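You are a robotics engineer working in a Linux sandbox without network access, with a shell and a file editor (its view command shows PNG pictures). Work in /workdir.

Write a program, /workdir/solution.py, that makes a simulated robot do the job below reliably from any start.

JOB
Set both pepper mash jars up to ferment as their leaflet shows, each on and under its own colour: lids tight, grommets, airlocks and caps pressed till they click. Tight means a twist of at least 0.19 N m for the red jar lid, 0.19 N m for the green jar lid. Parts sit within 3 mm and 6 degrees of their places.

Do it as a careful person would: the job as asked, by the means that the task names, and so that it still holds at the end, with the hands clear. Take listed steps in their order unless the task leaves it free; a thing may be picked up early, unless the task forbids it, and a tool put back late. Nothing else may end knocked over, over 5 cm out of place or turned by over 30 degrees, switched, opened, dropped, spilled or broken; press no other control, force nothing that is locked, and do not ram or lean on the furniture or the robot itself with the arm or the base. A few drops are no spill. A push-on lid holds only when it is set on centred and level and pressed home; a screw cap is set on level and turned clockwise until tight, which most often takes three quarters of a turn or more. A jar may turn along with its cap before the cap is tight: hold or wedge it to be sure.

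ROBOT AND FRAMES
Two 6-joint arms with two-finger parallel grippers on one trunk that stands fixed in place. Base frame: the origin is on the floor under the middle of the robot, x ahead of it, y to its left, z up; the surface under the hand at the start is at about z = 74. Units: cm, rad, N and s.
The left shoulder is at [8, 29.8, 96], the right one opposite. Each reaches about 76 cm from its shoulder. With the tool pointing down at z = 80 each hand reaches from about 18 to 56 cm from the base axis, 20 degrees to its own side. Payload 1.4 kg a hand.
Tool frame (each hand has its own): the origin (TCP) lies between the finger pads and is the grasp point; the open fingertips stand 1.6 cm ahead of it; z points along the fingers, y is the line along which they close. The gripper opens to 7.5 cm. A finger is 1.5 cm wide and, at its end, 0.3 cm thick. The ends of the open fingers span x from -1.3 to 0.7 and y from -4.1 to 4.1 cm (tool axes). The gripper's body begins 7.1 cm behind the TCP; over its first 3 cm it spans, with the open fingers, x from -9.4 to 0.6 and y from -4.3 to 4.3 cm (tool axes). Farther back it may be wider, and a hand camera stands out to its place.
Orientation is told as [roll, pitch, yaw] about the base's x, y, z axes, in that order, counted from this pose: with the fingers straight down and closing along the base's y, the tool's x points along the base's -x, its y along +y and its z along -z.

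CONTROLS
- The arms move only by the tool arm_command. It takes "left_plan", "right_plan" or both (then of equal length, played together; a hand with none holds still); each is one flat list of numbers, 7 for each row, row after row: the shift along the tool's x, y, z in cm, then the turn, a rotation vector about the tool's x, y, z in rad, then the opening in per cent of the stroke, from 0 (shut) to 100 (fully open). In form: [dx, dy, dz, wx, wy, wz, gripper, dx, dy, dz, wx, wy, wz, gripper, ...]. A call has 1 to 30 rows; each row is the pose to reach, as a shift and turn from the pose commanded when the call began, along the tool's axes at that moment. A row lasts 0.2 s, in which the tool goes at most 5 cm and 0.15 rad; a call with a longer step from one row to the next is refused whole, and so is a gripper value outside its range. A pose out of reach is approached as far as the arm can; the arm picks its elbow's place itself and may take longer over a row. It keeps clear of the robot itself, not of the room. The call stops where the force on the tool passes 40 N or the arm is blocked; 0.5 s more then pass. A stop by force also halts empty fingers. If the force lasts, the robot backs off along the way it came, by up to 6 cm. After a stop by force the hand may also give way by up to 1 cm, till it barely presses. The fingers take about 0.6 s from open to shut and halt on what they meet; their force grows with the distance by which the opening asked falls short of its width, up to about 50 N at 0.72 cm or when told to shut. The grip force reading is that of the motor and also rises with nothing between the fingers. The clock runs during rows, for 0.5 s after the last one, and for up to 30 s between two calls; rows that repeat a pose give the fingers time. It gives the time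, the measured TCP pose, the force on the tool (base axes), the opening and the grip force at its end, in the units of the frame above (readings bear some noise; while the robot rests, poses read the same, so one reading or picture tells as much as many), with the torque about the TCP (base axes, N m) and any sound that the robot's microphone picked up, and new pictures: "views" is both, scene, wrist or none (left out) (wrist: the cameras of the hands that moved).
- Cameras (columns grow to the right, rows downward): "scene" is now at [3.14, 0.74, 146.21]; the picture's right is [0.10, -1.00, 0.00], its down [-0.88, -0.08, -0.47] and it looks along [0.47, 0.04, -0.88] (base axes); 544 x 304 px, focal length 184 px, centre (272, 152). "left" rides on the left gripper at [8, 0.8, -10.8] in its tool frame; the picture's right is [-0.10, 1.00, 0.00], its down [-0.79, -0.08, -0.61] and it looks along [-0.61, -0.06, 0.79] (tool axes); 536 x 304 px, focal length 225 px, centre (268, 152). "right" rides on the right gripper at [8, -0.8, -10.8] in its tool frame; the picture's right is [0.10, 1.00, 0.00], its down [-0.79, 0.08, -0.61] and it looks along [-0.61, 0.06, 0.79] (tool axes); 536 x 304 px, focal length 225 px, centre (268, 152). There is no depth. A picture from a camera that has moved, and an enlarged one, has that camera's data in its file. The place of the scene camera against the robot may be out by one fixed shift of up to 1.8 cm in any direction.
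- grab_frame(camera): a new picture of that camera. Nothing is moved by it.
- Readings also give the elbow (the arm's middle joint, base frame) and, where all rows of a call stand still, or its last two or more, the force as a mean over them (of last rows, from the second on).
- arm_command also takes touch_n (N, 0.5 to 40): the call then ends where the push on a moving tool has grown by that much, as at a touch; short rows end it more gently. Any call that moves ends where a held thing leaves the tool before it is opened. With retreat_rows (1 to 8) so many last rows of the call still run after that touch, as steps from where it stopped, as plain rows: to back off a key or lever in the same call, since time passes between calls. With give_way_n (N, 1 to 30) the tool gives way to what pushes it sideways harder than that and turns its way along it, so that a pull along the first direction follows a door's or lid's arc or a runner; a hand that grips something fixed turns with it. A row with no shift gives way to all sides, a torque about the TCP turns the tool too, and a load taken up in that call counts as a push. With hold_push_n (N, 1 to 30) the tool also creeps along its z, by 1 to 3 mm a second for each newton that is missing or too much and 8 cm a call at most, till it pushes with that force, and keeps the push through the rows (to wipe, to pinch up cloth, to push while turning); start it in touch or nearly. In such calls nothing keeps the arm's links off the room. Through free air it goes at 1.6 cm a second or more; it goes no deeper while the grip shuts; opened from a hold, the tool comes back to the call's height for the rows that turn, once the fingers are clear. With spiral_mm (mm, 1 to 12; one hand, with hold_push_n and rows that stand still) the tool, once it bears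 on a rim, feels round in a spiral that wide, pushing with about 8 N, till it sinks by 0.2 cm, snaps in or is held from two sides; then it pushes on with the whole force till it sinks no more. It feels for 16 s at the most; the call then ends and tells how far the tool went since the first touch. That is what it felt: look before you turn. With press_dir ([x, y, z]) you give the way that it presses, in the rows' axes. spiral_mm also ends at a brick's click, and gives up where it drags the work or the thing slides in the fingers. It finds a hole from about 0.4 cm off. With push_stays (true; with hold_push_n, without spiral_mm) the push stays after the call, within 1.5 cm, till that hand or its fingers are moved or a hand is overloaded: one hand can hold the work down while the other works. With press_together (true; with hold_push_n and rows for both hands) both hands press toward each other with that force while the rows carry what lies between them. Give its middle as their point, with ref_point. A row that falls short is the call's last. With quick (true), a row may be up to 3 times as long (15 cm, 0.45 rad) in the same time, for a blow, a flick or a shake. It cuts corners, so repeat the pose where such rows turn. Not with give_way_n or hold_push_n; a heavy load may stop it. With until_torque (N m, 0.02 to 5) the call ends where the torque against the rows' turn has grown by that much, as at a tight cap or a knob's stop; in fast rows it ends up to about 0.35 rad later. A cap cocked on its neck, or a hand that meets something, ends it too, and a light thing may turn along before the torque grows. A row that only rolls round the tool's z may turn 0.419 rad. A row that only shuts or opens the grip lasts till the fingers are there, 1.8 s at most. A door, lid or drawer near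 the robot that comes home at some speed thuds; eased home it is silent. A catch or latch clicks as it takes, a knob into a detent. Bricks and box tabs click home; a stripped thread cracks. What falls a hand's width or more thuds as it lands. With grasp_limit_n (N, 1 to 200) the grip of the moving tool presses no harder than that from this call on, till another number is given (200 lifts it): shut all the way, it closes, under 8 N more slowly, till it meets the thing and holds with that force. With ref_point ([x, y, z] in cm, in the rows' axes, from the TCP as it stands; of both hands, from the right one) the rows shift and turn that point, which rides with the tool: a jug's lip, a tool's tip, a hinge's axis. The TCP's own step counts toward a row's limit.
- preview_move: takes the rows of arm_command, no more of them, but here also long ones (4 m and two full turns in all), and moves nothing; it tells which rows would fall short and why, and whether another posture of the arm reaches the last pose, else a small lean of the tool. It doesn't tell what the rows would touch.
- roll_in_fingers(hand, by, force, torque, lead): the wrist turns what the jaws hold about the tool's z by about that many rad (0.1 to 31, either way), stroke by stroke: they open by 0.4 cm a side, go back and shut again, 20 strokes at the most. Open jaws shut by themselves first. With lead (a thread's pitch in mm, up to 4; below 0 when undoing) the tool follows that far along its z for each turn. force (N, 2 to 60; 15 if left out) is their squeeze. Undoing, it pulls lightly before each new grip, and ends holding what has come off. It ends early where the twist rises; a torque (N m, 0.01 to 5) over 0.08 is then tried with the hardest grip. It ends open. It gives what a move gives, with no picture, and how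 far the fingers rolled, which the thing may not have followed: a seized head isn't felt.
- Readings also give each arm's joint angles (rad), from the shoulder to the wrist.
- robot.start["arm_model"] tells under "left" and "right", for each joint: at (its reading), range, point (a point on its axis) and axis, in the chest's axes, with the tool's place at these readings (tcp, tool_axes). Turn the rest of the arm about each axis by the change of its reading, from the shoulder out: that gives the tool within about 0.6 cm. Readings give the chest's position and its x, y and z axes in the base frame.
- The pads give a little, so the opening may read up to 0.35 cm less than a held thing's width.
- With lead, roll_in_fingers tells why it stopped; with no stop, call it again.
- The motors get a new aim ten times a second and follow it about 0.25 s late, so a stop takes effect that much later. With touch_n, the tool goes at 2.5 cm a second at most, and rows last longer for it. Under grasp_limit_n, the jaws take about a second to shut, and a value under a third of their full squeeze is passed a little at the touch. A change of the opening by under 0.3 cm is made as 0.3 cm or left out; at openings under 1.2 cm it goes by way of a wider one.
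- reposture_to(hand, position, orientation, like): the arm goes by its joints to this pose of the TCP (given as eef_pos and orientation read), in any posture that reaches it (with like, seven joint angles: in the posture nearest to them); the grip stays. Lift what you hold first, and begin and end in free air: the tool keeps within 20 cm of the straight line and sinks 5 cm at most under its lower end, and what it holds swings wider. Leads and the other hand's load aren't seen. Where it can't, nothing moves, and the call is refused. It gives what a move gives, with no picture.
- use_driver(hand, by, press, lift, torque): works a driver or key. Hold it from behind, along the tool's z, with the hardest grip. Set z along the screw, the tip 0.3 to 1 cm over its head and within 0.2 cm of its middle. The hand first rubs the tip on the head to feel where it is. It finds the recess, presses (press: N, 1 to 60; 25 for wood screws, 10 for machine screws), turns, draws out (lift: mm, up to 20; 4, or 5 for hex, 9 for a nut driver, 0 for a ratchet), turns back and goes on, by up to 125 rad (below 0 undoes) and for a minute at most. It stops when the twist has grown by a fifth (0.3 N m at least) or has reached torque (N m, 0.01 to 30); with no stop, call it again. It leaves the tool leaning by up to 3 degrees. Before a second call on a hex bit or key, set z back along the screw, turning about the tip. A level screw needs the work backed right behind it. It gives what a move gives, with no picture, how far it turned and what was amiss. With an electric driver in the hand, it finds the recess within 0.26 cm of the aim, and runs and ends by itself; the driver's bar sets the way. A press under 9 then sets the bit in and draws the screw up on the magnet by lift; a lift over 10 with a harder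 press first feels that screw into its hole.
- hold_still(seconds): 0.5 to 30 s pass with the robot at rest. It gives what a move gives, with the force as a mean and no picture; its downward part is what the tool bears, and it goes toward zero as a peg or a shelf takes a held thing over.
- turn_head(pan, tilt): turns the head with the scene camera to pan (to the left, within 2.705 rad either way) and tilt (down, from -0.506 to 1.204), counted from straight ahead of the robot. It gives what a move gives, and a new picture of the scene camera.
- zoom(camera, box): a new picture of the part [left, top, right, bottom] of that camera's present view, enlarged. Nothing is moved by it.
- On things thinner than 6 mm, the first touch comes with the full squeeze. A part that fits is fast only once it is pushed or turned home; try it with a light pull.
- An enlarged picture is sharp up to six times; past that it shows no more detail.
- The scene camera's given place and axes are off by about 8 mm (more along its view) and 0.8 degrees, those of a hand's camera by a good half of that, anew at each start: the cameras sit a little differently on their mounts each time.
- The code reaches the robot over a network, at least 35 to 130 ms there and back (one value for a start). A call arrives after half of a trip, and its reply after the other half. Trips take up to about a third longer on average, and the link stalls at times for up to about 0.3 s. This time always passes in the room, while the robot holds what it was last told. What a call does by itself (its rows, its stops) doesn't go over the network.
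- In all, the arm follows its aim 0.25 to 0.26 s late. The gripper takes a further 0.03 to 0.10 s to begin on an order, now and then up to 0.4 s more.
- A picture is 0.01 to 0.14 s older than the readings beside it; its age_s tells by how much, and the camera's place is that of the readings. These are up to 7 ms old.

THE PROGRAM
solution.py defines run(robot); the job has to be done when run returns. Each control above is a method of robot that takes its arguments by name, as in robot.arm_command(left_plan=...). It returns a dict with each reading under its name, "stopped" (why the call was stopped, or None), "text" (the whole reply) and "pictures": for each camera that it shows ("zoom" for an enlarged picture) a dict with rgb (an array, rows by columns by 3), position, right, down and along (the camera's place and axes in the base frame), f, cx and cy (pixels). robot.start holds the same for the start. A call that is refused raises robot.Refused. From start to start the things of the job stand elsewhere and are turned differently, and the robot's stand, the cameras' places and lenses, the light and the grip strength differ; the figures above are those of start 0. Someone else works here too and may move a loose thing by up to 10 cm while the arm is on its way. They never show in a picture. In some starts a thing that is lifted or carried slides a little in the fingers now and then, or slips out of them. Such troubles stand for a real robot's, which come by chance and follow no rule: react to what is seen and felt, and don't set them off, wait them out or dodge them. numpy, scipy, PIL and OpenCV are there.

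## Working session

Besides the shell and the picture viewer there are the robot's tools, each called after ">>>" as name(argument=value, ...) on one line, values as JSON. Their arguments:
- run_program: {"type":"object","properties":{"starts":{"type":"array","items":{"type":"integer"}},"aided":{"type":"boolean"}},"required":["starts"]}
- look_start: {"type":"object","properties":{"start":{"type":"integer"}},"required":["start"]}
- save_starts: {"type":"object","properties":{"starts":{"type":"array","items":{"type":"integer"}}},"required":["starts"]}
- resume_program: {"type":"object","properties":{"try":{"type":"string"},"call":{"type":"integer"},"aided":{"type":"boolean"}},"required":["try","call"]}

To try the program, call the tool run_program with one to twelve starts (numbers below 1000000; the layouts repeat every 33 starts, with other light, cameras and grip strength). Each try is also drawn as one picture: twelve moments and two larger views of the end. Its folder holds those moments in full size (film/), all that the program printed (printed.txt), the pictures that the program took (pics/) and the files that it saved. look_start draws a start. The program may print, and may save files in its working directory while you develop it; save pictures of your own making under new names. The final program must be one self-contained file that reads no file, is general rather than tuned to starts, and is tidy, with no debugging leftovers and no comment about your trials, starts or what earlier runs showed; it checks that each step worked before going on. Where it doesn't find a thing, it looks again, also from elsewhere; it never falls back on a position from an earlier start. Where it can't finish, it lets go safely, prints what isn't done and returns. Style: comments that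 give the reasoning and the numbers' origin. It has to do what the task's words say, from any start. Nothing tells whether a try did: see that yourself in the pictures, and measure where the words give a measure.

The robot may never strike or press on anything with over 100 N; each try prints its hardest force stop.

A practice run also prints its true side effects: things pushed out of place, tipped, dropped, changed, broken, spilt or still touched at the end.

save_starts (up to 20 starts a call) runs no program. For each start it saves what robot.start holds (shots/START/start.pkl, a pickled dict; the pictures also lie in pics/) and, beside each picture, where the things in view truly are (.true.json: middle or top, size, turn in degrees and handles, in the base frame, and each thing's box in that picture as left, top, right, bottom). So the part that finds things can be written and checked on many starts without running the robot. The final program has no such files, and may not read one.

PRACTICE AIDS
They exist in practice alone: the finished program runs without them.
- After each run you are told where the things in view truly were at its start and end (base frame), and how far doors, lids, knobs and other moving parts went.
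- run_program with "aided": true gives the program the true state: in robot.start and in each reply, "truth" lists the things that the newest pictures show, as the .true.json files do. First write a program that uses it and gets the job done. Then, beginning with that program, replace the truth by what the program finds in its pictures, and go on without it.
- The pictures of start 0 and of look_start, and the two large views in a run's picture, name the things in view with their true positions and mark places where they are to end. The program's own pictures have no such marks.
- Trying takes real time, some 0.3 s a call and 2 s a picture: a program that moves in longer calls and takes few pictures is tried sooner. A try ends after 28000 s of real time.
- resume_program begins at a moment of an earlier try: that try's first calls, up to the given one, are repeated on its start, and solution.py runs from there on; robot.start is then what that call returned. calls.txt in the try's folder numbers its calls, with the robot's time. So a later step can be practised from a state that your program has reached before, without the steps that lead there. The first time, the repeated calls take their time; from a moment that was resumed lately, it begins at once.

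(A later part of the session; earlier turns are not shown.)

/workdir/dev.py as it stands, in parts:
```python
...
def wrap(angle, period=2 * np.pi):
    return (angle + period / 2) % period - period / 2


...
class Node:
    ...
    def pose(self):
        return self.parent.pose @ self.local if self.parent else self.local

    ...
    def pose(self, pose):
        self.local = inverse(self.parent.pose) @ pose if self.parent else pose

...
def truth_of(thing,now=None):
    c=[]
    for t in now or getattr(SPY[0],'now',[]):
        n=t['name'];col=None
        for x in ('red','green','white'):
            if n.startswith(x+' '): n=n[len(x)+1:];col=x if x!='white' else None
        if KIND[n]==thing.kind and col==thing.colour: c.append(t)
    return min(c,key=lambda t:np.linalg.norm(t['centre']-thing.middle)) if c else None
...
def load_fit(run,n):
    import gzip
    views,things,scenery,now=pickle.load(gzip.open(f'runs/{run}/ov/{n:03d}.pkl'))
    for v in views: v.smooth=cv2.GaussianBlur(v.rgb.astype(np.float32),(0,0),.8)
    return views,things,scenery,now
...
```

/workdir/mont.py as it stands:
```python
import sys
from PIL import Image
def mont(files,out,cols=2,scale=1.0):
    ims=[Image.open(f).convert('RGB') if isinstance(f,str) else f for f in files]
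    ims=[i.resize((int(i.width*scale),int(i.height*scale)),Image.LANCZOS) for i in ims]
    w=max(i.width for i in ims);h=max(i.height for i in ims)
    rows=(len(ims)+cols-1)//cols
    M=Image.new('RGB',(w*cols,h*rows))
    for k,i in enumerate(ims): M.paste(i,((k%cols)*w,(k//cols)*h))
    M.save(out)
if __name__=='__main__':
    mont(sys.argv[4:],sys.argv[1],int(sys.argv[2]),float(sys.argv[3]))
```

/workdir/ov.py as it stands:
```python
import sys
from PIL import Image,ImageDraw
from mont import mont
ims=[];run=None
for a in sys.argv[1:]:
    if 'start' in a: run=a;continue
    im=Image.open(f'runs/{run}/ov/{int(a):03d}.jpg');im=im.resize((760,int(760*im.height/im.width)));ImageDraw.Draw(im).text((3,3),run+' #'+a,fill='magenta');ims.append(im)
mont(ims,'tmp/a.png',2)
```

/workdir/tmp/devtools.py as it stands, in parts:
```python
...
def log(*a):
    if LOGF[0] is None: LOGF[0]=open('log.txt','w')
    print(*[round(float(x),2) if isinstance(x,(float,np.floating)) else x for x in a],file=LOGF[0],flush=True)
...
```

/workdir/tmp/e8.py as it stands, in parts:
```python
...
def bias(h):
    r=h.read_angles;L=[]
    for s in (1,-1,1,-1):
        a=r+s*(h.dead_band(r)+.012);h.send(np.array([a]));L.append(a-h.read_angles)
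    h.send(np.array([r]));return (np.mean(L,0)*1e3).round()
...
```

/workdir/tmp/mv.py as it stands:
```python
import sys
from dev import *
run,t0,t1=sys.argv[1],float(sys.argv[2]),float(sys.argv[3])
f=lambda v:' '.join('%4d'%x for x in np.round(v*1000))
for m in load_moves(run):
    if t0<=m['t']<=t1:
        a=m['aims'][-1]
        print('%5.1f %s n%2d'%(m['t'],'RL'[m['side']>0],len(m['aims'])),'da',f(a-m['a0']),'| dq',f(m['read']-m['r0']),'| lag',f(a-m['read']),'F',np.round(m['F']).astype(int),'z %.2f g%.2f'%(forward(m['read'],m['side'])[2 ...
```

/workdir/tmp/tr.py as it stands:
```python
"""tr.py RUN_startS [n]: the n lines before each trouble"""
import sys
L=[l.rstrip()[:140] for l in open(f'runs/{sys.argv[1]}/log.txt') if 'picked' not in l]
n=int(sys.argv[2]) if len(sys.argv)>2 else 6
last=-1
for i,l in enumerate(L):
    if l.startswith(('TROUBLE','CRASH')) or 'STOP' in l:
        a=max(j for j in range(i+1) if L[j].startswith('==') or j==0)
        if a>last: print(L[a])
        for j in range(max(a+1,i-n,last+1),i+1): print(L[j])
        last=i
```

>>> run_program(starts=[4,5,13,3], aided=true)

```text
start 4: the program ran to its end; ended at 1244 s after 1225 calls; force stops 0; side effects: mash lock green is still touched; picture: runs/024_start4/film.png
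truly, at the start (base frame, cm): jar stand middle [53.9, 3.6, 75.6], turned -91.0 degrees; red mash jar middle [58.1, 24.0, 78.6], turned -89.0 degrees; glass weight middle [32.5, 24.5, 75.1], turned -92.0 degrees; white airlock bell middle [40.3, 8.4, 75.5], turned -103.0 degrees; green mash jar middle [46.6, -14.6, 78.6], turned -70.0 degrees; glass weight middle [30.2, -12.6, 75.1], turned -148.0 degrees; white airlock bell middle [37.1, -11.7, 75.5], turned 173.0 degrees; red jar lid middle [46.3, 23.6, 74.9], turned -33.0 degrees; red grommet middle [44.1, 2.6, 74.8], turned 3.0 degrees; red airlock middle [45.8, 34.7, 75.7], turned 129.0 degrees; red airlock cap middle [28.4, 38.1, 74.8], turned -49.0 degrees; green jar lid middle [39.9, -5.0, 74.9], turned 89.0 degrees; green grommet middle [35.3, 1.8, 74.8], turned -1.0 degrees; green airlock middle [28.8, -20.3, 75.7], turned 127.0 degrees; green airlock cap middle [28.9, 5.7, 74.8], turned 93.0 degrees; airlock rack middle [54.0, 33.5, 75.2], turned -90.0 degrees
truly, at the end (base frame, cm): jar stand middle [53.8, 3.6, 75.6], turned -91.0 degrees; red mash jar middle [54.6, 9.4, 79.8], turned -93.0 degrees; glass weight middle [54.7, 9.6, 82.1], turned -105.0 degrees; green mash jar middle [54.3, -2.3, 79.8], turned -91.0 degrees; glass weight middle [54.3, -2.3, 82.1], turned 160.0 degrees; white airlock bell middle [37.1, -11.7, 75.5], turned 173.0 degrees; red jar lid middle [54.6, 9.4, 83.9], turned -179.0 degrees; red grommet middle [54.6, 9.4, 85.0], turned 11.0 degrees; red airlock middle [54.6, 9.4, 87.5], turned 159.0 degrees; red airlock cap middle [54.6, 9.4, 90.8], turned -171.0 degrees; green jar lid middle [54.3, -2.3, 83.9], turned -19.0 degrees; green grommet middle [54.3, -2.3, 85.0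], turned 10.0 degrees; green airlock middle [28.1, -36.3, 121.0], turned -146.0 degrees; green airlock cap middle [28.9, 5.7, 74.8], turned 93.0 degrees; airlock leaflet middle [73.7, 1.5, 87.3], turned -91.0 degrees; airlock rack middle [54.0, 33.5, 75.2], turned -90.0 degrees
green jar: the green jar doesn't go in
green jar: the green jar doesn't sit right
green jar: the green jar doesn't sit right
green jar: the green jar doesn't sit right
green airlock: the green airlock hasn't clicked
While backing off: there is no place to put the green airlock down
While backing off: there is no place to put the green airlock down
While backing off: there is no place to put the green airlock down
While backing off: there is no place to put the green airlock down
While backing off: there is no place to put the green airlock down
While backing off: there is no place to put the green airlock down
Not done: the airlock of the green jar
Not done: the bell of the green jar
Not done: the cap of the green jar

start 5: the program ran to its end; ended at 856 s after 799 calls; force stops 0; side effects: none; picture: runs/024_start5/film.png
truly, at the start (base frame, cm): jar stand middle [49.4, 4.4, 75.6], turned -93.0 degrees; red mash jar middle [38.7, 36.0, 78.6], turned -115.0 degrees; glass weight middle [46.9, 25.9, 75.1], turned -129.0 degrees; white airlock bell middle [67.8, 27.1, 75.5], turned 179.0 degrees; green mash jar middle [49.8, -12.9, 78.6], turned -93.0 degrees; glass weight middle [42.0, -21.9, 75.1], turned 88.0 degrees; white airlock bell middle [31.3, -10.8, 75.5], turned 45.0 degrees; red jar lid middle [33.5, 24.7, 74.9], turned 87.0 degrees; red grommet middle [38.4, 17.7, 74.8], turned -166.0 degrees; red airlock middle [59.3, 13.5, 75.7], turned 121.0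 degrees; red airlock cap middle [36.1, 9.7, 74.8], turned 129.0 degrees; green jar lid middle [41.0, -13.3, 74.9], turned 115.0 degrees; green grommet middle [36.7, -5.6, 74.8], turned -80.0 degrees; green airlock middle [48.9, -19.4, 75.7], turned 159.0 degrees; green airlock cap middle [32.0, -19.9, 74.8], turned -68.0 degrees; airlock rack middle [54.0, 33.5, 75.2], turned -90.0 degrees
truly, at the end (base frame, cm): jar stand middle [49.4, 4.4, 75.6], turned -93.0 degrees; red mash jar middle [50.3, 10.2, 79.8], turned 176.0 degrees; glass weight middle [50.1, 10.2, 82.1], turned -152.0 degrees; green mash jar middle [49.7, -1.4, 79.8], turned -94.0 degrees; glass weight middle [49.6, -1.2, 82.1], turned 112.0 degrees; red jar lid middle [50.3, 10.2, 83.9], turned -20.0 degrees; red grommet middle [50.3, 10.2, 85.0], turned -173.0 degrees; red airlock middle [50.3, 10.2, 87.5], turned 166.0 degrees; red airlock cap middle [50.3, 10.1, 90.8], turned 136.0 degrees; green jar lid middle [49.7, -1.4, 83.9], turned 12.0 degrees; green grommet middle [49.7, -1.4, 85.0], turned -58.0 degrees; green airlock middle [49.7, -1.4, 87.5], turned 128.0 degrees; green airlock cap middle [49.8, -1.4, 90.8], turned -36.0 degrees

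start 13: the program ran to its end; ended at 884 s after 863 calls; force stops 0; side effects: none; picture: runs/024_start13/film.png
truly, at the start (base frame, cm): jar stand middle [57.9, 4.7, 75.6], turned -97.0 degrees; red mash jar middle [52.8, 22.0, 78.6], turned -11.0 degrees; glass weight middle [50.6, 36.7, 75.1], turned 22.0 degrees; white airlock bell middle [48.1, 4.6, 75.5], turned 7.0 degrees; green mash jar middle [67.7, -21.9, 78.6], turned -137.0 degrees; glass weight middle [51.4, -21.8, 75.1], turned -122.0 degrees; white airlock bell middle [60.7, -10.7, 75.5], turned 1.0 degrees; red jar lid middle [61.9, 25.5, 74.9], turned 72.0 degrees; red grommet middle [45.1, 33.0, 74.8], turned 172.0 degrees; red airlock middle [38.2, 40.6, 75.7], turned 123.0 degrees; red airlock cap middle [37.6, 28.6, 74.8], turned 135.0 degrees; green jar lid middle [43.4, 14.3, 74.9], turned 53.0 degrees; green grommet middle [38.6, -3.9, 74.8], turned 94.0 degrees; green airlock middle [41.7, -23.5, 75.7], turned 90.0 degrees; green airlock cap middle [51.9, -11.8, 74.8], turned -127.0 degrees; airlock rack middle [59.0, 33.5, 75.2], turned -90.0 degrees
truly, at the end (base frame, cm): jar stand middle [58.0, 4.7, 75.6], turned -98.0 degrees; red mash jar middle [59.3, 10.4, 79.8], turned -8.0 degrees; glass weight middle [59.2, 10.3, 82.1], turned 3.0 degrees; green mash jar middle [57.8, -1.2, 79.8], turned -99.0 degrees; glass weight middle [57.8, -0.9, 82.1], turned -102.0 degrees; red jar lid middle [59.3, 10.4, 83.9], turned -38.0 degrees; red grommet middle [59.3, 10.4, 85.0], turned 126.0 degrees; red airlock middle [59.3, 10.4, 87.5], turned 154.0 degrees; red airlock cap middle [59.3, 10.4, 90.7], turned 83.0 degrees; green jar lid middle [57.8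, -1.2, 83.9], turned -101.0 degrees; green grommet middle [57.8, -1.2, 85.0], turned 105.0 degrees; green airlock middle [57.8, -1.2, 87.5], turned -147.0 degrees; green airlock cap middle [57.8, -1.2, 90.8], turned -120.0 degrees

start 3: the program ran to its end; ended at 1235 s after 1217 calls; force stops 1, the hardest at 40 N; side effects: none; picture: runs/024_start3/film.png
truly, at the start (base frame, cm): jar stand middle [63.1, 9.8, 75.6], turned -94.0 degrees; red mash jar middle [80.0, 40.8, 78.6], turned 142.0 degrees; glass weight middle [53.0, 42.4, 75.1], turned 119.0 degrees; white airlock bell middle [50.3, 35.9, 75.5], turned -79.0 degrees; green mash jar middle [41.8, 19.1, 78.6], turned 18.0 degrees; glass weight middle [49.6, 6.3, 75.1], turned 158.0 degrees; white airlock bell middle [67.1, -11.3, 75.5], turned -35.0 degrees; red jar lid middle [50.8, 21.1, 74.9], turned 148.0 degrees; red grommet middle [43.5, 35.4, 74.8], turned 100.0 degrees; red airlock middle [67.8, 27.2, 75.7], turned 112.0 degrees; red airlock cap middle [56.0, 32.1, 74.8], turned 83.0 degrees; green jar lid middle [51.3, -8.9, 74.9], turned -177.0 degrees; green grommet middle [53.3, 13.9, 74.8], turned 130.0 degrees; green airlock middle [44.7, -18.2, 75.7], turned 35.0 degrees; green airlock cap middle [44.1, -10.6, 74.8], turned -65.0 degrees; airlock rack middle [64.0, 38.5, 75.2], turned -90.0 degrees
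truly, at the end (base frame, cm): jar stand middle [63.1, 9.8, 75.6], turned -94.0 degrees; red mash jar middle [64.1, 15.5, 79.8], turned 174.0 degrees; glass weight middle [63.4, 4.1, 82.1], turned 93.0 degrees; green mash jar middle [63.3, 4.0, 79.8], turned -4.0 degrees; glass weight middle [64.2, 15.6, 82.1], turned 176.0 degrees; red jar lid middle [64.1, 15.5, 83.9], turned 8.0 degrees; red grommet middle [64.1, 15.5, 85.0], turned 85.0 degrees; red airlock middle [64.1, 15.5, 87.5], turned 127.0 degrees; red airlock cap middle [64.2, 15.5, 90.8], turned 83.0 degrees; green jar lid middle [63.3, 4.0, 83.9], turned 42.0 degrees; green grommet middle [63.3, 4.0, 85.0], turned 118.0 degrees; green airlock middle [63.3, 4.0, 87.5], turned -138.0 degrees; green airlock cap middle [63.3, 4.0, 90.8], turned -71.0 degrees
red jar: the red jar doesn't go in
green airlock: the green airlock hasn't clicked
green airlock: the green airlock doesn't sit right
green airlock: the green airlock doesn't sit right
red cap: stopped in row 2 (left hand): the force on the tool passed its limit at 40 N (the readings are from after the stop); the commanded pose is now the measured one
```

```bash
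cd /workdir && cat > tmp/st.py <<'E'
"""st.py RUN: per step lean/pecks/bias(mm)/pushes"""
import sys,glob,re,numpy as np
num=lambda s:np.array([float(x) for x in s.split()])
for f in sorted(glob.glob(f'runs/{sys.argv[1]}*/log.txt')):
    out=[]
    for blk in open(f).read().split('== ')[1:]:
        c,k=blk.split()[:2];b=[num(t)-num(e) for e,t in re.findall(r'look t\d+ est \[(.*?)\].*true \[(.*?)\]',blk)]
        lean=re.findall(r'lean (\d+)',blk);n=len(re.findall('sunk',blk.split('at seat')[1])) if 'at seat' in blk else 0
        p=re.findall(r'push (\d+)',blk)
        out.append('%s%s%s l%s n%d b%s%s%s'%(c[0],k[:3],'x%d'%blk.count('  pick ') if blk.count('  pick ')!=1 else '',lean[0] if lean else '-',n,'%.1f'%(10*np.linalg.norm(np.mean(b[:-1] or b,0))) if b else '-',' p'+p[-1] if p else '',' !!' if 'TROUBLE' in blk else ''))
    print(f.split('/')[1],'|'.join(out))
E
python3 tmp/st.py 023; python3 tmp/st.py 024
```

```text
023_start1 rjar l50 n2 b2.4|gjar l30 n1 b1.6|rwei l- n0 b- !!|rwei l19 n1 b2.3|gwei l25 n1 b1.2|rlid l25 n1 b0.9|glid l24 n5 b2.0|rgro l26 n1 b0.5 p22|ggro l45 n1 b0.5 p22|rair l76 n1 b0.4 p17|gairx2 l70 n1 b2.2 p22|rbel l40 n1 b0.4|gbel l30 n1 b1.6|rcap l40 n1 b0.7 p17|gcap l30 n2 b1.3 p8
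023_start13 rjar l30 n1 b0.8|gjar l45 n2 b3.0|rwei l30 n1 b1.2|gwei l40 n1 b0.9|rlid l40 n1 b0.4|glid l39 n6 b2.3 !!|glid l34 n6 b2.5 !!|glid l34 n6 b1.7|rgro l30 n1 b0.7 p22|ggro l40 n1 b0.4 p22|rair l61 n1 b1.3 p17|gair l66 n1 b1.1 p22|rbel l45 n1 b2.1|gbel l- n0 b- !!|gbel l46 n1 b0.1|rcap l35 n1 b0.8 p8|gcap l44 n1 b1.0 p8
023_start3 rjarx0 l- n0 b- !!|rjarx0 l- n0 b- !!|rjarx0 l- n0 b- !!|rjar l- n0 b- !!|rjar l- n0 b- !!|gjar l- n0 b- !!|gjar l44 n1 b1.2|gwei l45 n2 b3.7|glid l45 n1 b0.6|ggro l45 n1 b0.4 p22|gairx2 l69 n1 b1.5 p22|gbelx2 l60 n1 b1.7|gcap l60 n6 b2.4 !!|gcap l54 n6 b4.3 !!|gcap l54 n3 b2.9 p8
023_start4 rjar l25 n6 b4.3 !!|rjar l34 n1 b2.1|gjar l35 n3 b1.3|rwei l24 n1 b0.8|gwei l34 n1 b1.0|rlid l25 n1 b0.2|glid l35 n1 b0.1|rgro l26 n1 b0.8 p22|ggro l35 n1 b0.5 p17|rair l75 n1 b1.7 p17|gairx2 l70 n1 b0.7 p22|rbel l31 n1 b0.3|gbel l39 n1 b0.6|rcap l29 n2 b1.2 p8|gcap l40 n0 b- !!|gcap l35 n0 b- !!|gcap l35 n0 b- !!|gcap l40 n0 b- !!|gcap l36 n0 b- !!
023_start5 rjar l19 n1 b1.3|gjar l39 n2 b2.1|rwei l25 n1 b1.8|gwei l40 n1 b0.4|rlid l20 n1 b0.7|glid l24 n1 b0.2|rgro l25 n1 b0.3 p22|ggro l25 n1 b0.2 p22|rairx2 l69 n1 b2.2 p22|gair l- n0 b- !!|gair l- n0 b- !!|gair l- n0 b- !!|gair l- n0 b- !!|gair l- n0 b- !!|rbel l40 n1 b0.3|rcap l23 n0 b- !!|rcap l21 n0 b- !!|rcap l25 n0 b- !!|rcap l25 n0 b- !!|rcap l25 n0 b- !!
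023_start8 rjar l24 n1 b0.6|gjar l50 n0 b- !!|gjar l35 n1 b0.5|rwei l36 n1 b1.3|gwei l35 n1 b0.8|rlid l45 n6 b2.6 !!|rlid l25 n1 b0.5|glid l30 n1 b0.2|rgro l45 n6 b1.4 p17|ggro l30 n2 b1.1 p22|rairx2 l65 n1 b1.7 p22|gairx0 l- n0 b- !!|gairx0 l- n0 b- !!|gairx0 l- n0 b- !!|gairx0 l- n0 b- !!|gairx0 l- n0 b- !!|rbel l45 n1 b0.4|rcap l16 n1 b0.5 p8
024_start13 rjar l29 n1 b1.1|gjar l45 n1 b2.3|rwei l30 n1 b0.5|gwei l39 n1 b1.2|rlid l40 n1 b0.5|glid l39 n7 b1.2|rgro l30 n2 b0.8 p22|ggro l40 n1 b0.2 p22|rair l61 n1 b5.0 p8|gair l64 n1 b1.3 p17|rbel l45 n1 b1.0|gbel l46 n1 b1.1|rcap l36 n1 b0.4 p17|gcap l45 n1 b0.6 p8
024_start3 rjarx2 l40 n13 b2.4 !!|rjar l40 n1 b0.4|gjar l44 n1 b0.7|rwei l40 n1 b1.2|gwei l45 n1 b0.9|rlid l40 n1 b0.7|glid l45 n1 b0.2|rgro l40 n1 b0.5 p22|ggro l45 n1 b0.2 p22|rairx2 l70 n1 b0.1 p17|gairx2 l75 n4 b7.1 p32 !!|gair l74 n1 b0.3 p8 !!|gairx0 l50 n1 b0.9 p8 !!|gairx0 l50 n1 b0.4 p8|rbel l45 n1 b0.8|gbel l55 n1 b2.1|rcap l- n0 b- !!|rcap l39 n1 b0.5 p8|gcap l54 n1 b0.5 p8
024_start4 rjar l25 n2 b0.8|gjar l36 n13 b0.8 !!|gjar l35 n1 b2.3 !!|gjar l40 n1 b1.4 !!|gjar l40 n1 b1.0 !!|gjar l40 n1 b1.2|rwei l44 n1 b0.4|gwei l29 n1 b1.2|rlid l45 n10 b2.1|glid l35 n3 b0.3|rgro l25 n1 b0.4 p22|ggro l36 n2 b0.1 p22|rair l76 n1 b1.9 p22|gairx2 l77 n1 b34.0 p32 !!|rbel l35 n1 b1.0|rcap l30 n1 b1.0 p8
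024_start5 rjar l19 n1 b0.8|gjar l40 n1 b1.4|rwei l25 n1 b1.2|gwei l42 n1 b0.5|rlid l20 n1 b0.7|glid l24 n1 b0.7|rgro l25 n1 b0.5 p17|ggro l24 n1 b1.9 p22|rairx2 l69 n1 b0.9 p22|gair l75 n1 b0.4 p22|rbel l40 n1 b1.9|gbel l34 n1 b1.0|rcap l25 n1 b2.5 p8|gcap l29 n1 b0.5 p8
```

```bash
cd /workdir && python3 tmp/tr.py 024_start4 8; python3 tmp/tr.py 024_start3 10
```

```text
== green jar t82 call 78
    second look #94 [0.62, 0.66]
  look t218 est [-0.21  0.05] z 3.37 tilt 0.5 | true [-0.17  0.1 ] z 3.30 tilt 1/0 #94 met 0.62 0.66
  sunk(aim 0, 2) False t221 est [-0.28  0.1 ] z 3.12 tilt 0.8
    second look #96 [0.63, 0.77]
  look t222 est [ 0.15 -0.05] z 3.76 tilt 0.2 | true [ 0.23 -0.  ] z 3.70 tilt 1/0 #96 met 0.63 0.77
    second look #98 [0.61, 0.78]
  look t225 est [ 0.28 -0.34] z 3.81 tilt 0.7 | true [ 0.33 -0.2 ] z 3.80 tilt 0/0 #98 met 0.61 0.78
  sunk(aim 0, 2) False t228 est [ 0.08 -0.22] z 2.97 tilt 0.6
TROUBLE the green jar doesn't go in #98 call 258 ['bring']
== green jar t248 call 275
  look t272 est [-0.02  0.04] z 4.31 tilt 0.5 | true [ 0.23 -0.  ] z 4.20 tilt 1/0 #112 met 0.61 0.82
    second look #114 [0.67, 0.9]
  look t274 est [-0.19  0.13] z 3.44 tilt 0.6 | true [0.03 0.1 ] z 3.30 tilt 1/0 #114 met 0.67 0.90
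    second look #116 [0.65, 0.92]
  look t280 est [ 0.11 -0.06] z 3.78 tilt 0.7 | true [ 0.33 -0.1 ] z 3.60 tilt 1/0 #116 met 0.65 0.92
  sunk(aim 0, 3) True t284 est [-0.18  0.11] z 2.33 tilt 0.7
    second look #118 [0.45, 0.68]
  look t289 est [-0.21  0.11] z 1.22 tilt 1.3 | true [ 0.03 -0.  ] z 1.20 tilt 0/0 #118 met 0.45 0.68
TROUBLE the green jar doesn't sit right #118 call 317 ['check']
== green jar t295 call 325
  look t310 est [-0.01 -0.06] z 4.51 tilt 0.7 | true [ 0.13 -0.1 ] z 4.40 tilt 1/0 #128 met 0.65 0.79
    second look #130 [0.69, 0.71]
  look t312 est [-0.03  0.11] z 3.60 tilt 0.0 | true [0.13 0.1 ] z 3.60 tilt 0/0 #130 met 0.69 0.71
    second look #132 [0.73, 0.76]
  look t314 est [0.11 0.13] z 3.71 tilt 0.3 | true [0.23 0.1 ] z 3.70 tilt 0/0 #132 met 0.73 0.76
  sunk(aim 0, 2) True t317 est [-0.11 -0.07] z 2.37 tilt 1.1
    second look #134 [0.39, 0.78]
  look t321 est [-0.21 -0.11] z 1.03 tilt 0.9 | true [ 0.03 -0.1 ] z 1.20 tilt 0/0 #134 met 0.39 0.78
TROUBLE the green jar doesn't sit right #134 call 355 ['check']
== green jar t328 call 363
  look t346 est [-0.06 -0.11] z 3.60 tilt 0.1 | true [ 0.03 -0.1 ] z 3.60 tilt 0/0 #146 met 0.49 0.68
    second look #148 [0.55, 0.8]
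  look t347 est [ 0.01 -0.09] z 3.48 tilt 0.3 | true [ 0.13 -0.  ] z 3.40 tilt 1/0 #148 met 0.55 0.80
    second look #150 [0.59, 0.78]
  look t350 est [ 0.05 -0.07] z 3.48 tilt 0.4 | true [ 0.13 -0.  ] z 3.40 tilt 1/0 #150 met 0.59 0.78
  sunk(aim 0, 6) False t357 est [-0.13  0.02] z 2.29 tilt 0.7
    second look #152 [0.36, 0.76]
  look t362 est [-0.21 -0.05] z 1.11 tilt 1.2 | true [-0.07  0.1 ] z 1.20 tilt 0/0 #152 met 0.36 0.76
TROUBLE the green jar doesn't sit right #152 call 402 ['check']
== green airlock t1046 call 1070
  look t1116 est [-0.05  0.17] z 2.11 tilt 1.8 | true [2.9 2. ] z 0.40 tilt 35/0 #374 met 0.49 0.95
    second look #376 [0.46, 0.95]
  look t1118 est [-0.04  0.14] z 2.10 tilt 1.7 | true [2.9 1.9] z 0.40 tilt 35/0 #376 met 0.46 0.95
  sunk(aim 1, 2) True t1122 est [-0.23 -0.16] z 0.41 tilt 1.7
    push 8 z -0.03
    push 8 z -0.38
    push 17 z -0.72
    push 22 z -0.91
   [1139] STOP stopped in row 12 (right hand): the arm was blocked; the commanded pose is now the measured one
    push 27 z -0.87
   [1143] STOP stopped in row 11 (right hand): the arm was blocked; the commanded pose is now the measured one
    push 32 z -1.18
TROUBLE the green airlock hasn't clicked #376 call 1138 ['press_home']
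== red jar t29 call 17
  look t168 est [ 0.43 -0.01] z 3.90 tilt 0.8 | true [0.13 0.06] z 3.80 tilt 1/0 #74 met 0.44 0.84
  sunk(aim 0, 2) False t170 est [ 0.26 -0.02] z 2.86 tilt 0.2
    second look #76 [0.45, 0.83]
  look t172 est [-0.13  0.04] z 3.49 tilt 0.6 | true [-0.37  0.06] z 3.40 tilt 0/0 #76 met 0.45 0.83
  sunk(aim 0, 2) False t174 est [-0.32  0.14] z 3.15 tilt 1.0
    second look #78 [0.47, 0.83]
  look t175 est [-0.15 -0.  ] z 3.31 tilt 0.5 | true [-0.47  0.06] z 3.30 tilt 0/0 #78 met 0.47 0.83
    second look #80 [0.45, 0.83]
  look t181 est [ 0.24 -0.3 ] z 3.58 tilt 0.7 | true [-0.07 -0.24] z 3.50 tilt 1/0 #80 met 0.45 0.83
  sunk(aim 0, 2) False t183 est [ 0.21 -0.25] z 2.94 tilt 0.4
TROUBLE the red jar doesn't go in #80 call 203 ['bring']
== green airlock t841 call 840
  look t921 est [-0.2  -0.09] z 1.62 tilt 2.4 | true [-1.  -0.5] z 1.40 tilt 11/0 #300 met 0.68 0.73
    second look #302 [0.66, 0.64]
  look t924 est [-0.15  0.19] z 1.96 tilt 0.6 | true [-1.  -0.2] z 1.80 tilt 8/0 #302 met 0.66 0.64
    second look #304 [0.69, 0.66]
  look t926 est [-0.04  0.13] z 2.07 tilt 0.6 | true [-0.9 -0.3] z 1.90 tilt 8/0 #304 met 0.69 0.66
  sunk(aim 0, 2) False t929 est [-0.02 -0.01] z 1.45 tilt 0.3
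    push 8 z 0.31
    push 8 z 0.29
    push 17 z 0.33
    push 22 z 0.29
   [947] STOP stopped in row 12 (right hand): the arm was blocked; the commanded pose is now the measured one
    push 27 z 0.37
   [950] STOP stopped in row 11 (right hand): the arm was blocked; the commanded pose is now the measured one
    push 32 z -1.48
TROUBLE the green airlock hasn't clicked #304 call 934 ['press_home']
== green airlock t972 call 952
    second look #318 [0.58, 0.84]
  look t995 est [-0.17  0.01] z 1.66 tilt 0.6 | true [-0.2  0. ] z 1.80 tilt 3/0 #318 met 0.58 0.84
    second look #320 [0.54, 0.89]
  look t996 est [-0.02  0.05] z 1.97 tilt 0.2 | true [0. 0.] z 2.10 tilt 4/0 #320 met 0.54 0.89
  sunk(aim 0, 2) False t999 est [ 0.02 -0.04] z 1.14 tilt 0.3
   [1002] heard snap
    push 8 z -0.43
    push 8 z -0.42
    second look #322 [0.58, 0.89]
  look t1008 est [-0.1  -0.05] z -0.54 tilt 0.1 | true [0. 0.] z -0.10 tilt 0/0 #322 met 0.58 0.89
TROUBLE the green airlock doesn't sit right #322 call 984 ['check']
== green airlock t1017 call 993
  at seat left lean 50 gap 1.67 stroke 0 r 63
    second look #326 [0.49, 0.92]
  look t1022 est [-0.07 -0.05] z -0.54 tilt 0.1 | true [0. 0.] z -0.10 tilt 0/0 #326 met 0.49 0.92
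  sunk(aim 2, 1) True t1026 est [-0.07 -0.05] z -0.67 tilt 0.1
    push 8 z -0.68
    second look #328 [0.69, 0.78]
  look t1033 est [0.02 0.04] z -0.51 tilt 0.9 | true [0. 0.] z -0.10 tilt 0/0 #328 met 0.69 0.78
TROUBLE the green airlock doesn't sit right #328 call 1006 ['check']
== red cap t1124 call 1100
  pick red cap [55.64 33.17 74.71] left [ 0.95 40.    1.    0.95] w 3.94 #362
    second look #364 [0.91]
    second look #366 [0.81]
   [1140] STOP stopped in row 2 (left hand): the force on the tool passed its limit at 40 N (the readings are from after the stop); the comm
TROUBLE stopped in row 2 (left hand): the force on the tool passed its limit at 40 N (the readings are from after the stop); the commanded p
```

```bash
cd /workdir && awk '/== green airlock t1046/{p=1} p' runs/024_start4/log.txt | grep -v "second look" | cut -c1-140 | head -9;  awk '/== green airlock t841/{p=1} p' runs/024_start3/log.txt | grep -v "second look" | cut -c1-140 | head -12; awk '/== red airlock/{p=1} p' runs/024_start13/log.txt | grep -v "second look" | cut -c1-140 | head -14; ./py ov.py 024_start4 367 369 370 371 372 373
```

```text
== green airlock t1046 call 1070
  pick green airlock [ 28.73 -20.26  75.71] right [  0.92 -85.     0.93   1.  ] w 3.38 #353
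    picked gap 3.28 hold err [-0.05  0.01 -0.18 -0.03  0.95  0.46] t1067
  pick green airlock [ 44.06 -12.32  75.69] right [ 0.94 75.    0.96  1.  ] w 3.38 #358
    picked gap 3.23 hold err [ 0.53  0.13 -0.5   0.64 -2.39 -0.24] t1100
  at seat right lean 77 gap 3.23 stroke 0 r 56
  look t1108 est [-0.7 -1.1] z 3.89 tilt 7.0 | true [1.6 1.2] z 2.00 tilt 26/0 #370 met 0.46 0.93
  look t1111 est [-0.56  0.39] z 2.10 tilt 0.5 | true [2.4 2.3] z 0.30 tilt 32/0 #372 met 0.32 0.93
  look t1116 est [-0.05  0.17] z 2.11 tilt 1.8 | true [2.9 2. ] z 0.40 tilt 35/0 #374 met 0.49 0.95
== green airlock t841 call 840
  pick green airlock [ 45.32 -17.36  75.71] right [ 0.94 90.    0.94  1.  ] w 3.38 #268
    picked gap 3.27 hold err [-0.08 -0.02 -0.1  -0.22  0.53 -0.42] t859
  pick green airlock [41.83  3.8  75.69] right [ 0.93 75.    0.97  0.99] w 3.38 #276
    picked gap 3.32 hold err [-0.09  0.   -0.09 -0.58 -0.25  0.2 ] t880
  at seat right lean 75 gap 3.32 stroke 0 r 67
  look t888 est [-0.53  0.52] z 2.72 tilt 2.2 | true [-0.9  0.4] z 2.80 tilt 2/0 #284 met 0.61 0.66
  look t890 est [-0.09  0.04] z 1.65 tilt 0.4 | true [-0.5 -0.2] z 1.70 tilt 0/0 #286 met 0.64 0.55
  look t891 est [-0.03  0.02] z 1.76 tilt 0.1 | true [-0.4 -0.2] z 1.80 tilt 0/0 #288 met 0.65 0.55
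  sunk(aim 0, 2) False t894 est [ 0.01 -0.07] z 1.48 tilt 0.2  
    push 8 z 1.29
  look t898 est [-0.19  0.33] z 1.71 tilt 1.5 | true [-0.8 -0.1] z 1.60 tilt 6/0 #290 met 0.62 0.85
== red airlock t641 call 633
  pick red airlock [38.61 40.11 75.7 ] left [ 0.92 60.    0.9   1.  ] w 3.38 #192
    picked gap 3.25 hold err [ 0.04 -0.    0.05 -0.65 -0.86  0.12] t653
  at seat left lean 61 gap 3.25 stroke 0 r 57
  look t660 est [-0.42 -0.14] z 2.52 tilt 1.5 | true [-0.9  0. ] z 2.80 tilt 0/0 #197 met 0.79 0.69
  look t662 est [-0.    0.22] z 1.75 tilt 0.6 | true [-0.5  0.4] z 2.00 tilt 1/0 #199 met 0.78 0.71
  look t663 est [0.06 0.06] z 1.89 tilt 0.4 | true [-0.4  0.2] z 2.10 tilt 1/0 #201 met 0.74 0.69
  sunk(aim 0, 2) False t666 est [0.2  0.13] z 1.36 tilt 0.5  
   [669] heard snap
    push 8 z -0.35
    push 8 z -0.31
  look t674 est [ 0.17 -0.06] z -0.29 tilt 1.1 | true [0. 0.] z -0.10 tilt 0/0 #203 met 0.71 0.72
== green airlock t674 call 662
  pick green airlock [ 41.25 -24.16  75.69] right [ 0.96 65.    0.96  1.  ] w 3.38 #203
```

View /workdir/tmp/a.png

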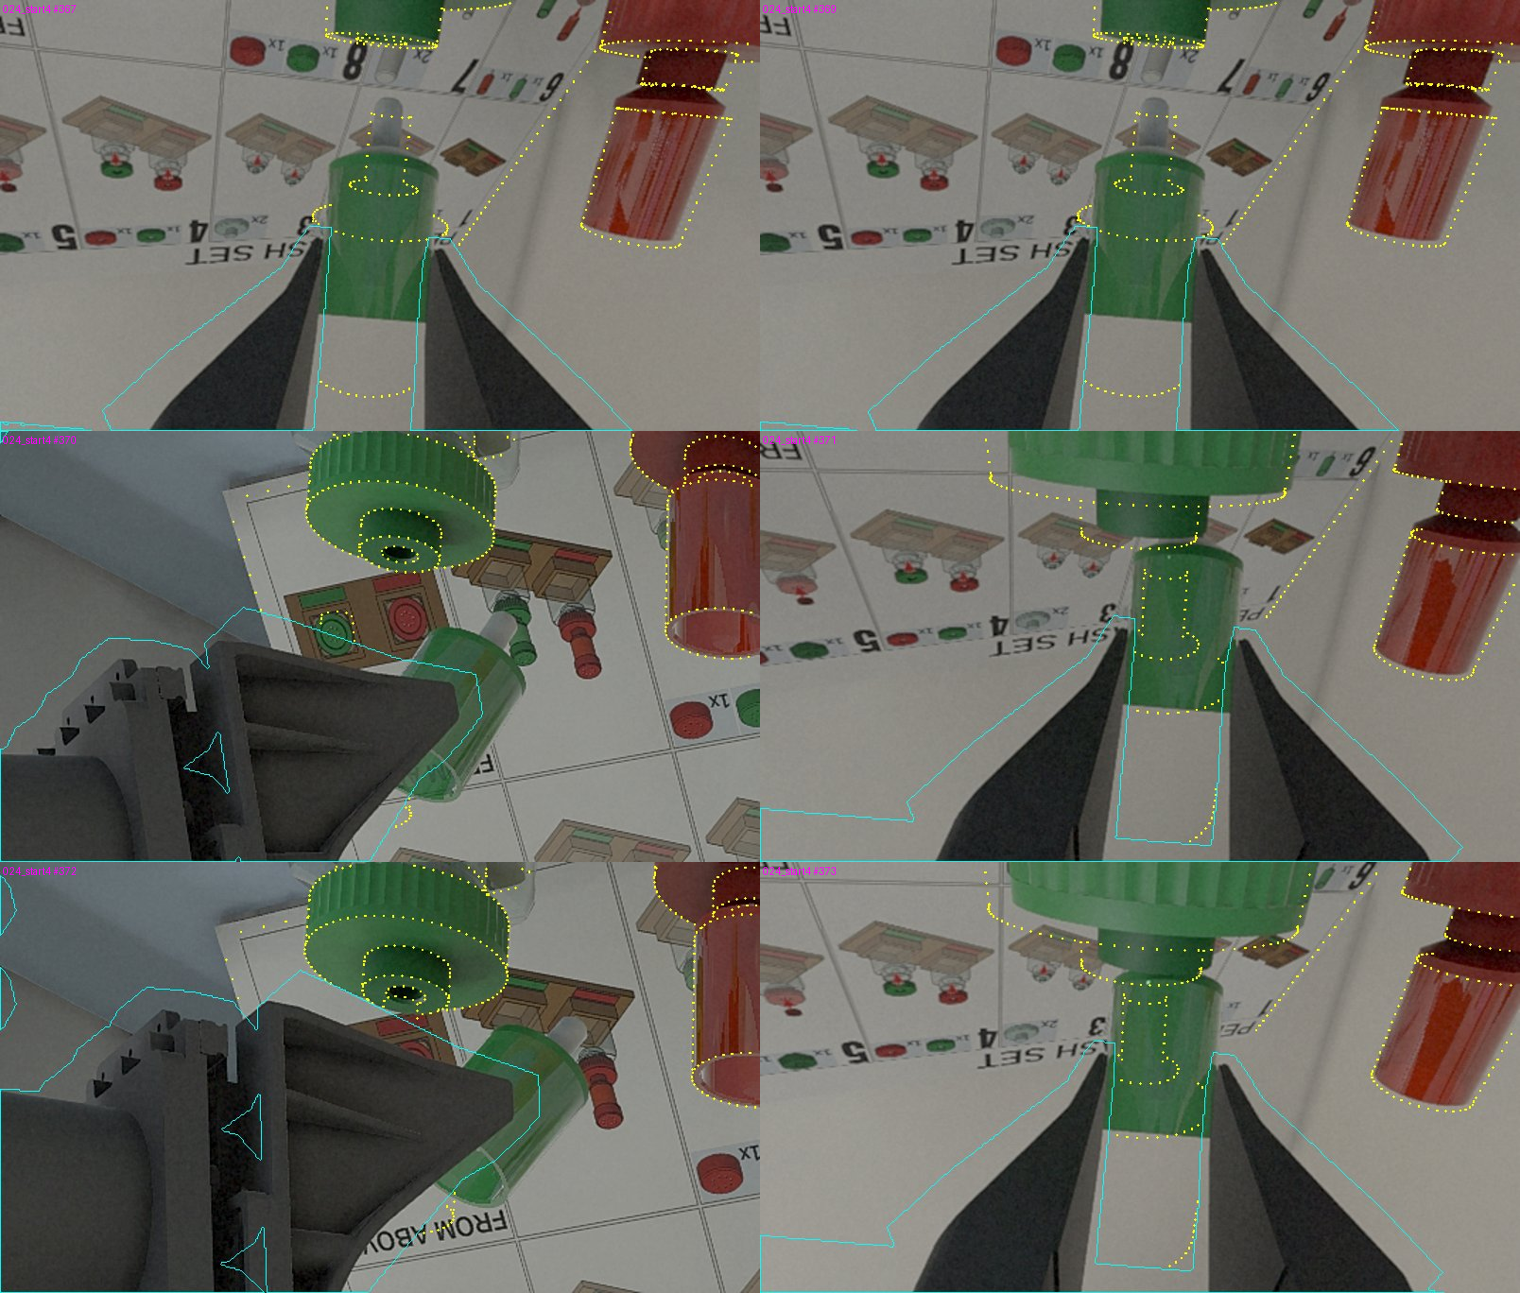

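```bash
cd /workdir && ./py ov.py 024_start13 196 197 024_start3 283 284 024_start3 73 74
```

```text
(no output)
```

View /workdir/tmp/a.png

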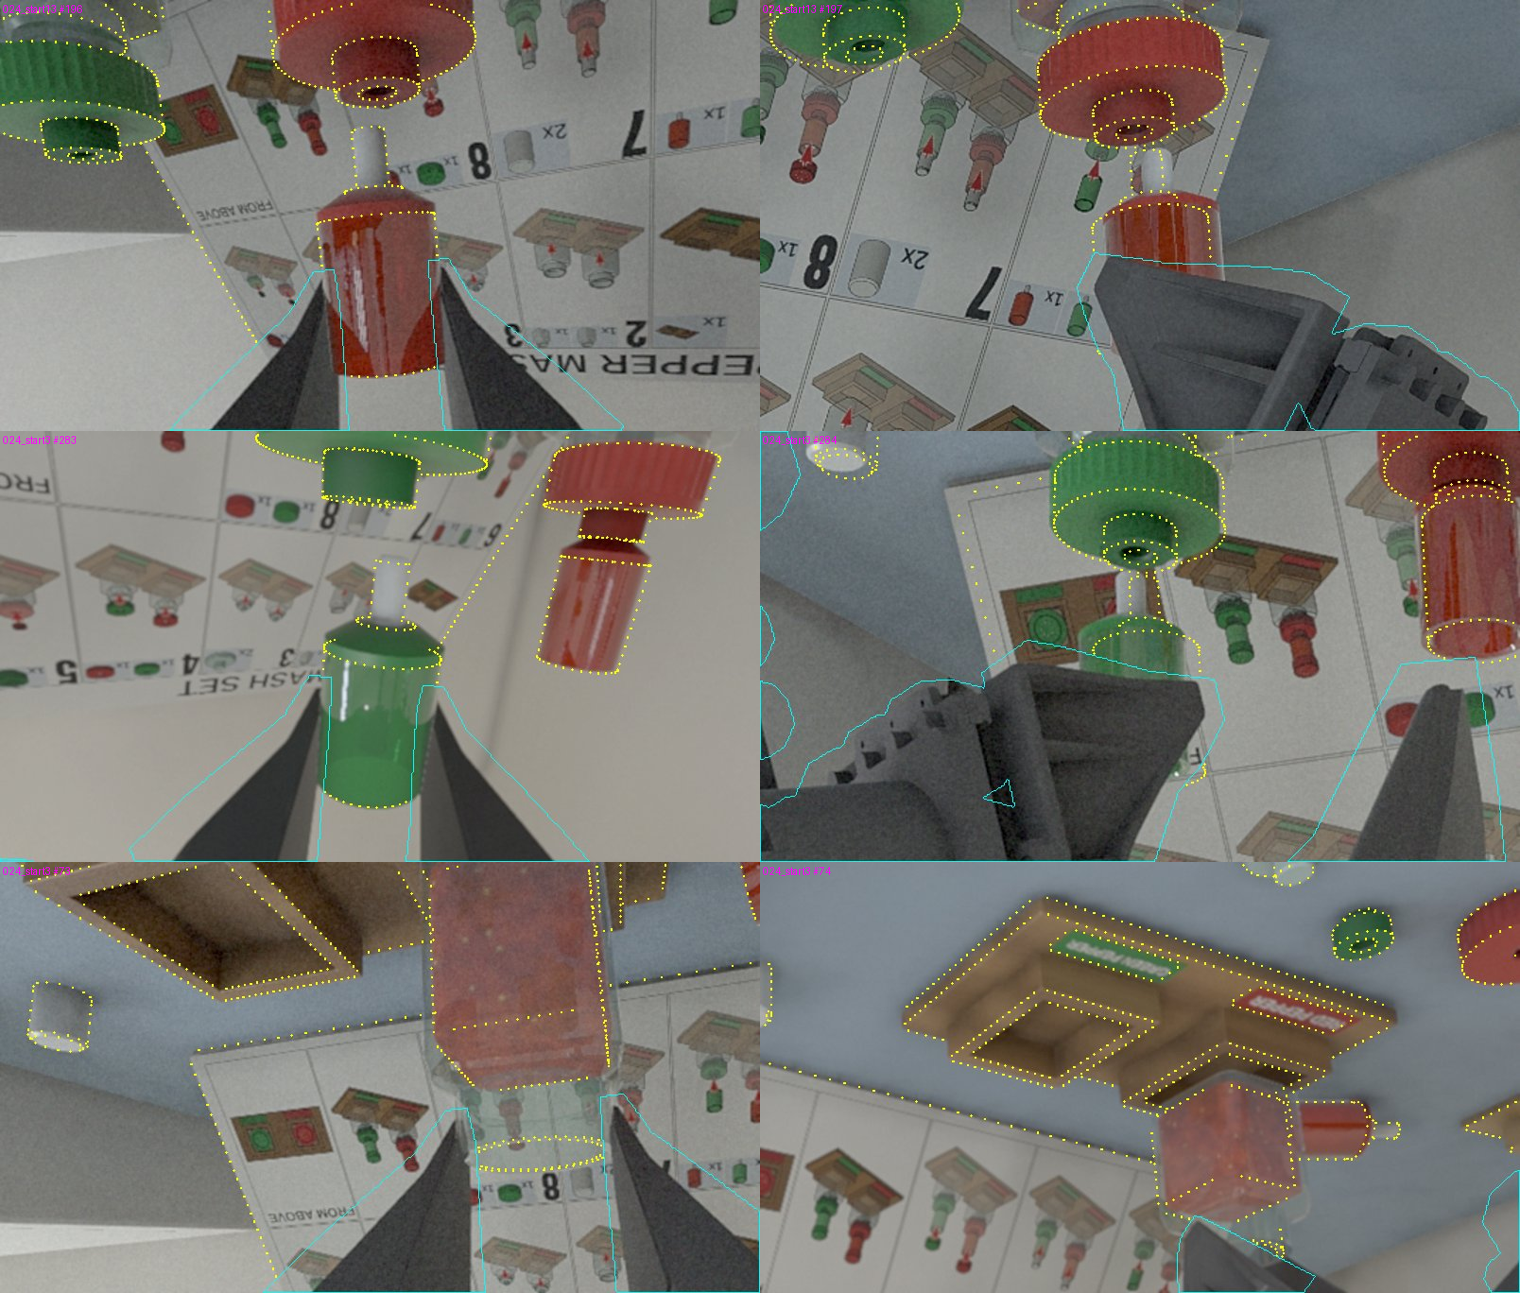

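```bash
cd /workdir && ./py tmp/mv.py 024_start3 1124 1141 | cut -c1-200; ./py ov.py 024_start3 362 363 365 366; cat > tmp/t1.py <<'E'
from dev import *
import glob,gzip
for run,ns in (('024_start4',range(20,135,8)),('024_start3',range(28,82,8))):
  o=[]
  for n in ns:
    v,things,sc,now=load_fit(run,n)
    j=[t for t in things if t.kind=='jar' and isinstance(t.parent,Hand)];s=[t for t in things if t.kind=='stand'][0]
    if j and truth_of(j[0],now) and truth_of(s,now):
        R=s.pose[:3,:3].T@j[0].pose[:3,:3];o.append('%d: %.1f/%d'%(n,wrap(np.degrees(np.arctan2(R[1,0],R[0,0])),90),wrap(truth_of(j[0],now)['yaw']-truth_of(s,now)['yaw'],90)))
  print(run,o)
E
./py tmp/t1.py
```

```text
1128.6 R n16 da -912 -1455  907  912 -346 -474 | dq -905 -1470  921  916 -338 -468 | lag   -3   -1  -14   13   -5   -4 F [ 0  2 -5] z 110.39 g2.82 travel
1130.0 R n 1 da    0    0    0    0    0    0 | dq    0   -1   -4    4    1    3 | lag   -3    1  -10    9   -5   -7 F [ 0  1 -3] z 110.51 g1.65 pick_up
1133.2 L n13 da  158  859  340 -1275  283  389 | dq  135  855  309 -1249  259  368 | lag    6    9   10   -4    7    6 F [0 0 2] z 87.79 g5.61 travel
1135.8 L n 6 da  -24  458 -206 -269   -2    5 | dq  -17  460 -191 -270    2    2 | lag    0    7   -5   -4    3    9 F [-4 -1  3] z 76.72 g5.61 travel
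1137.2 L n 2 da    0   -7    5    0  -24   -2 | dq    0   -1   -2   -6  -21    7 | lag    0    1    2    2    0    1 F [-3 -1  0] z 76.90 g5.61 take_aim
1138.2 L n 2 da    0   -1   -2    3    0   -1 | dq   -2    1   -1    1    0    0 | lag    2   -1    1    4    0    0 F [-5  0  0] z 76.87 g5.61 take_aim
1139.1 L n 2 da   -2    1   -1    1   -4    0 | dq    0    0   -2    4   -2   -2 | lag    0    0    2    1   -2    2 F [-3 -1  0] z 76.87 g5.61 take_aim
1140.9 L n 2 da    0   14   -2   -1    2   -2 | dq    2   20   -2    0    2    0 | lag   -2   -6    2    0   -2    0 F [-1  0  1] z 75.97 g5.61 sink
024_start4 ['20: -0.2/-3', '36: 0.3/4', '44: -0.2/4', '52: -0.1/4', '60: -0.1/4', '68: -0.2/4', '76: -0.1/4', '84: -0.1/4', '92: 0.0/4', '100: -12.1/-8', '116: -0.2/0', '132: -0.1/0']
024_start3 ['28: 0.1/-3', '36: 0.1/-3', '44: -0.3/-4', '52: 0.1/-3', '60: -0.2/-3', '68: 0.1/-3', '76: 0.1/-3']
```

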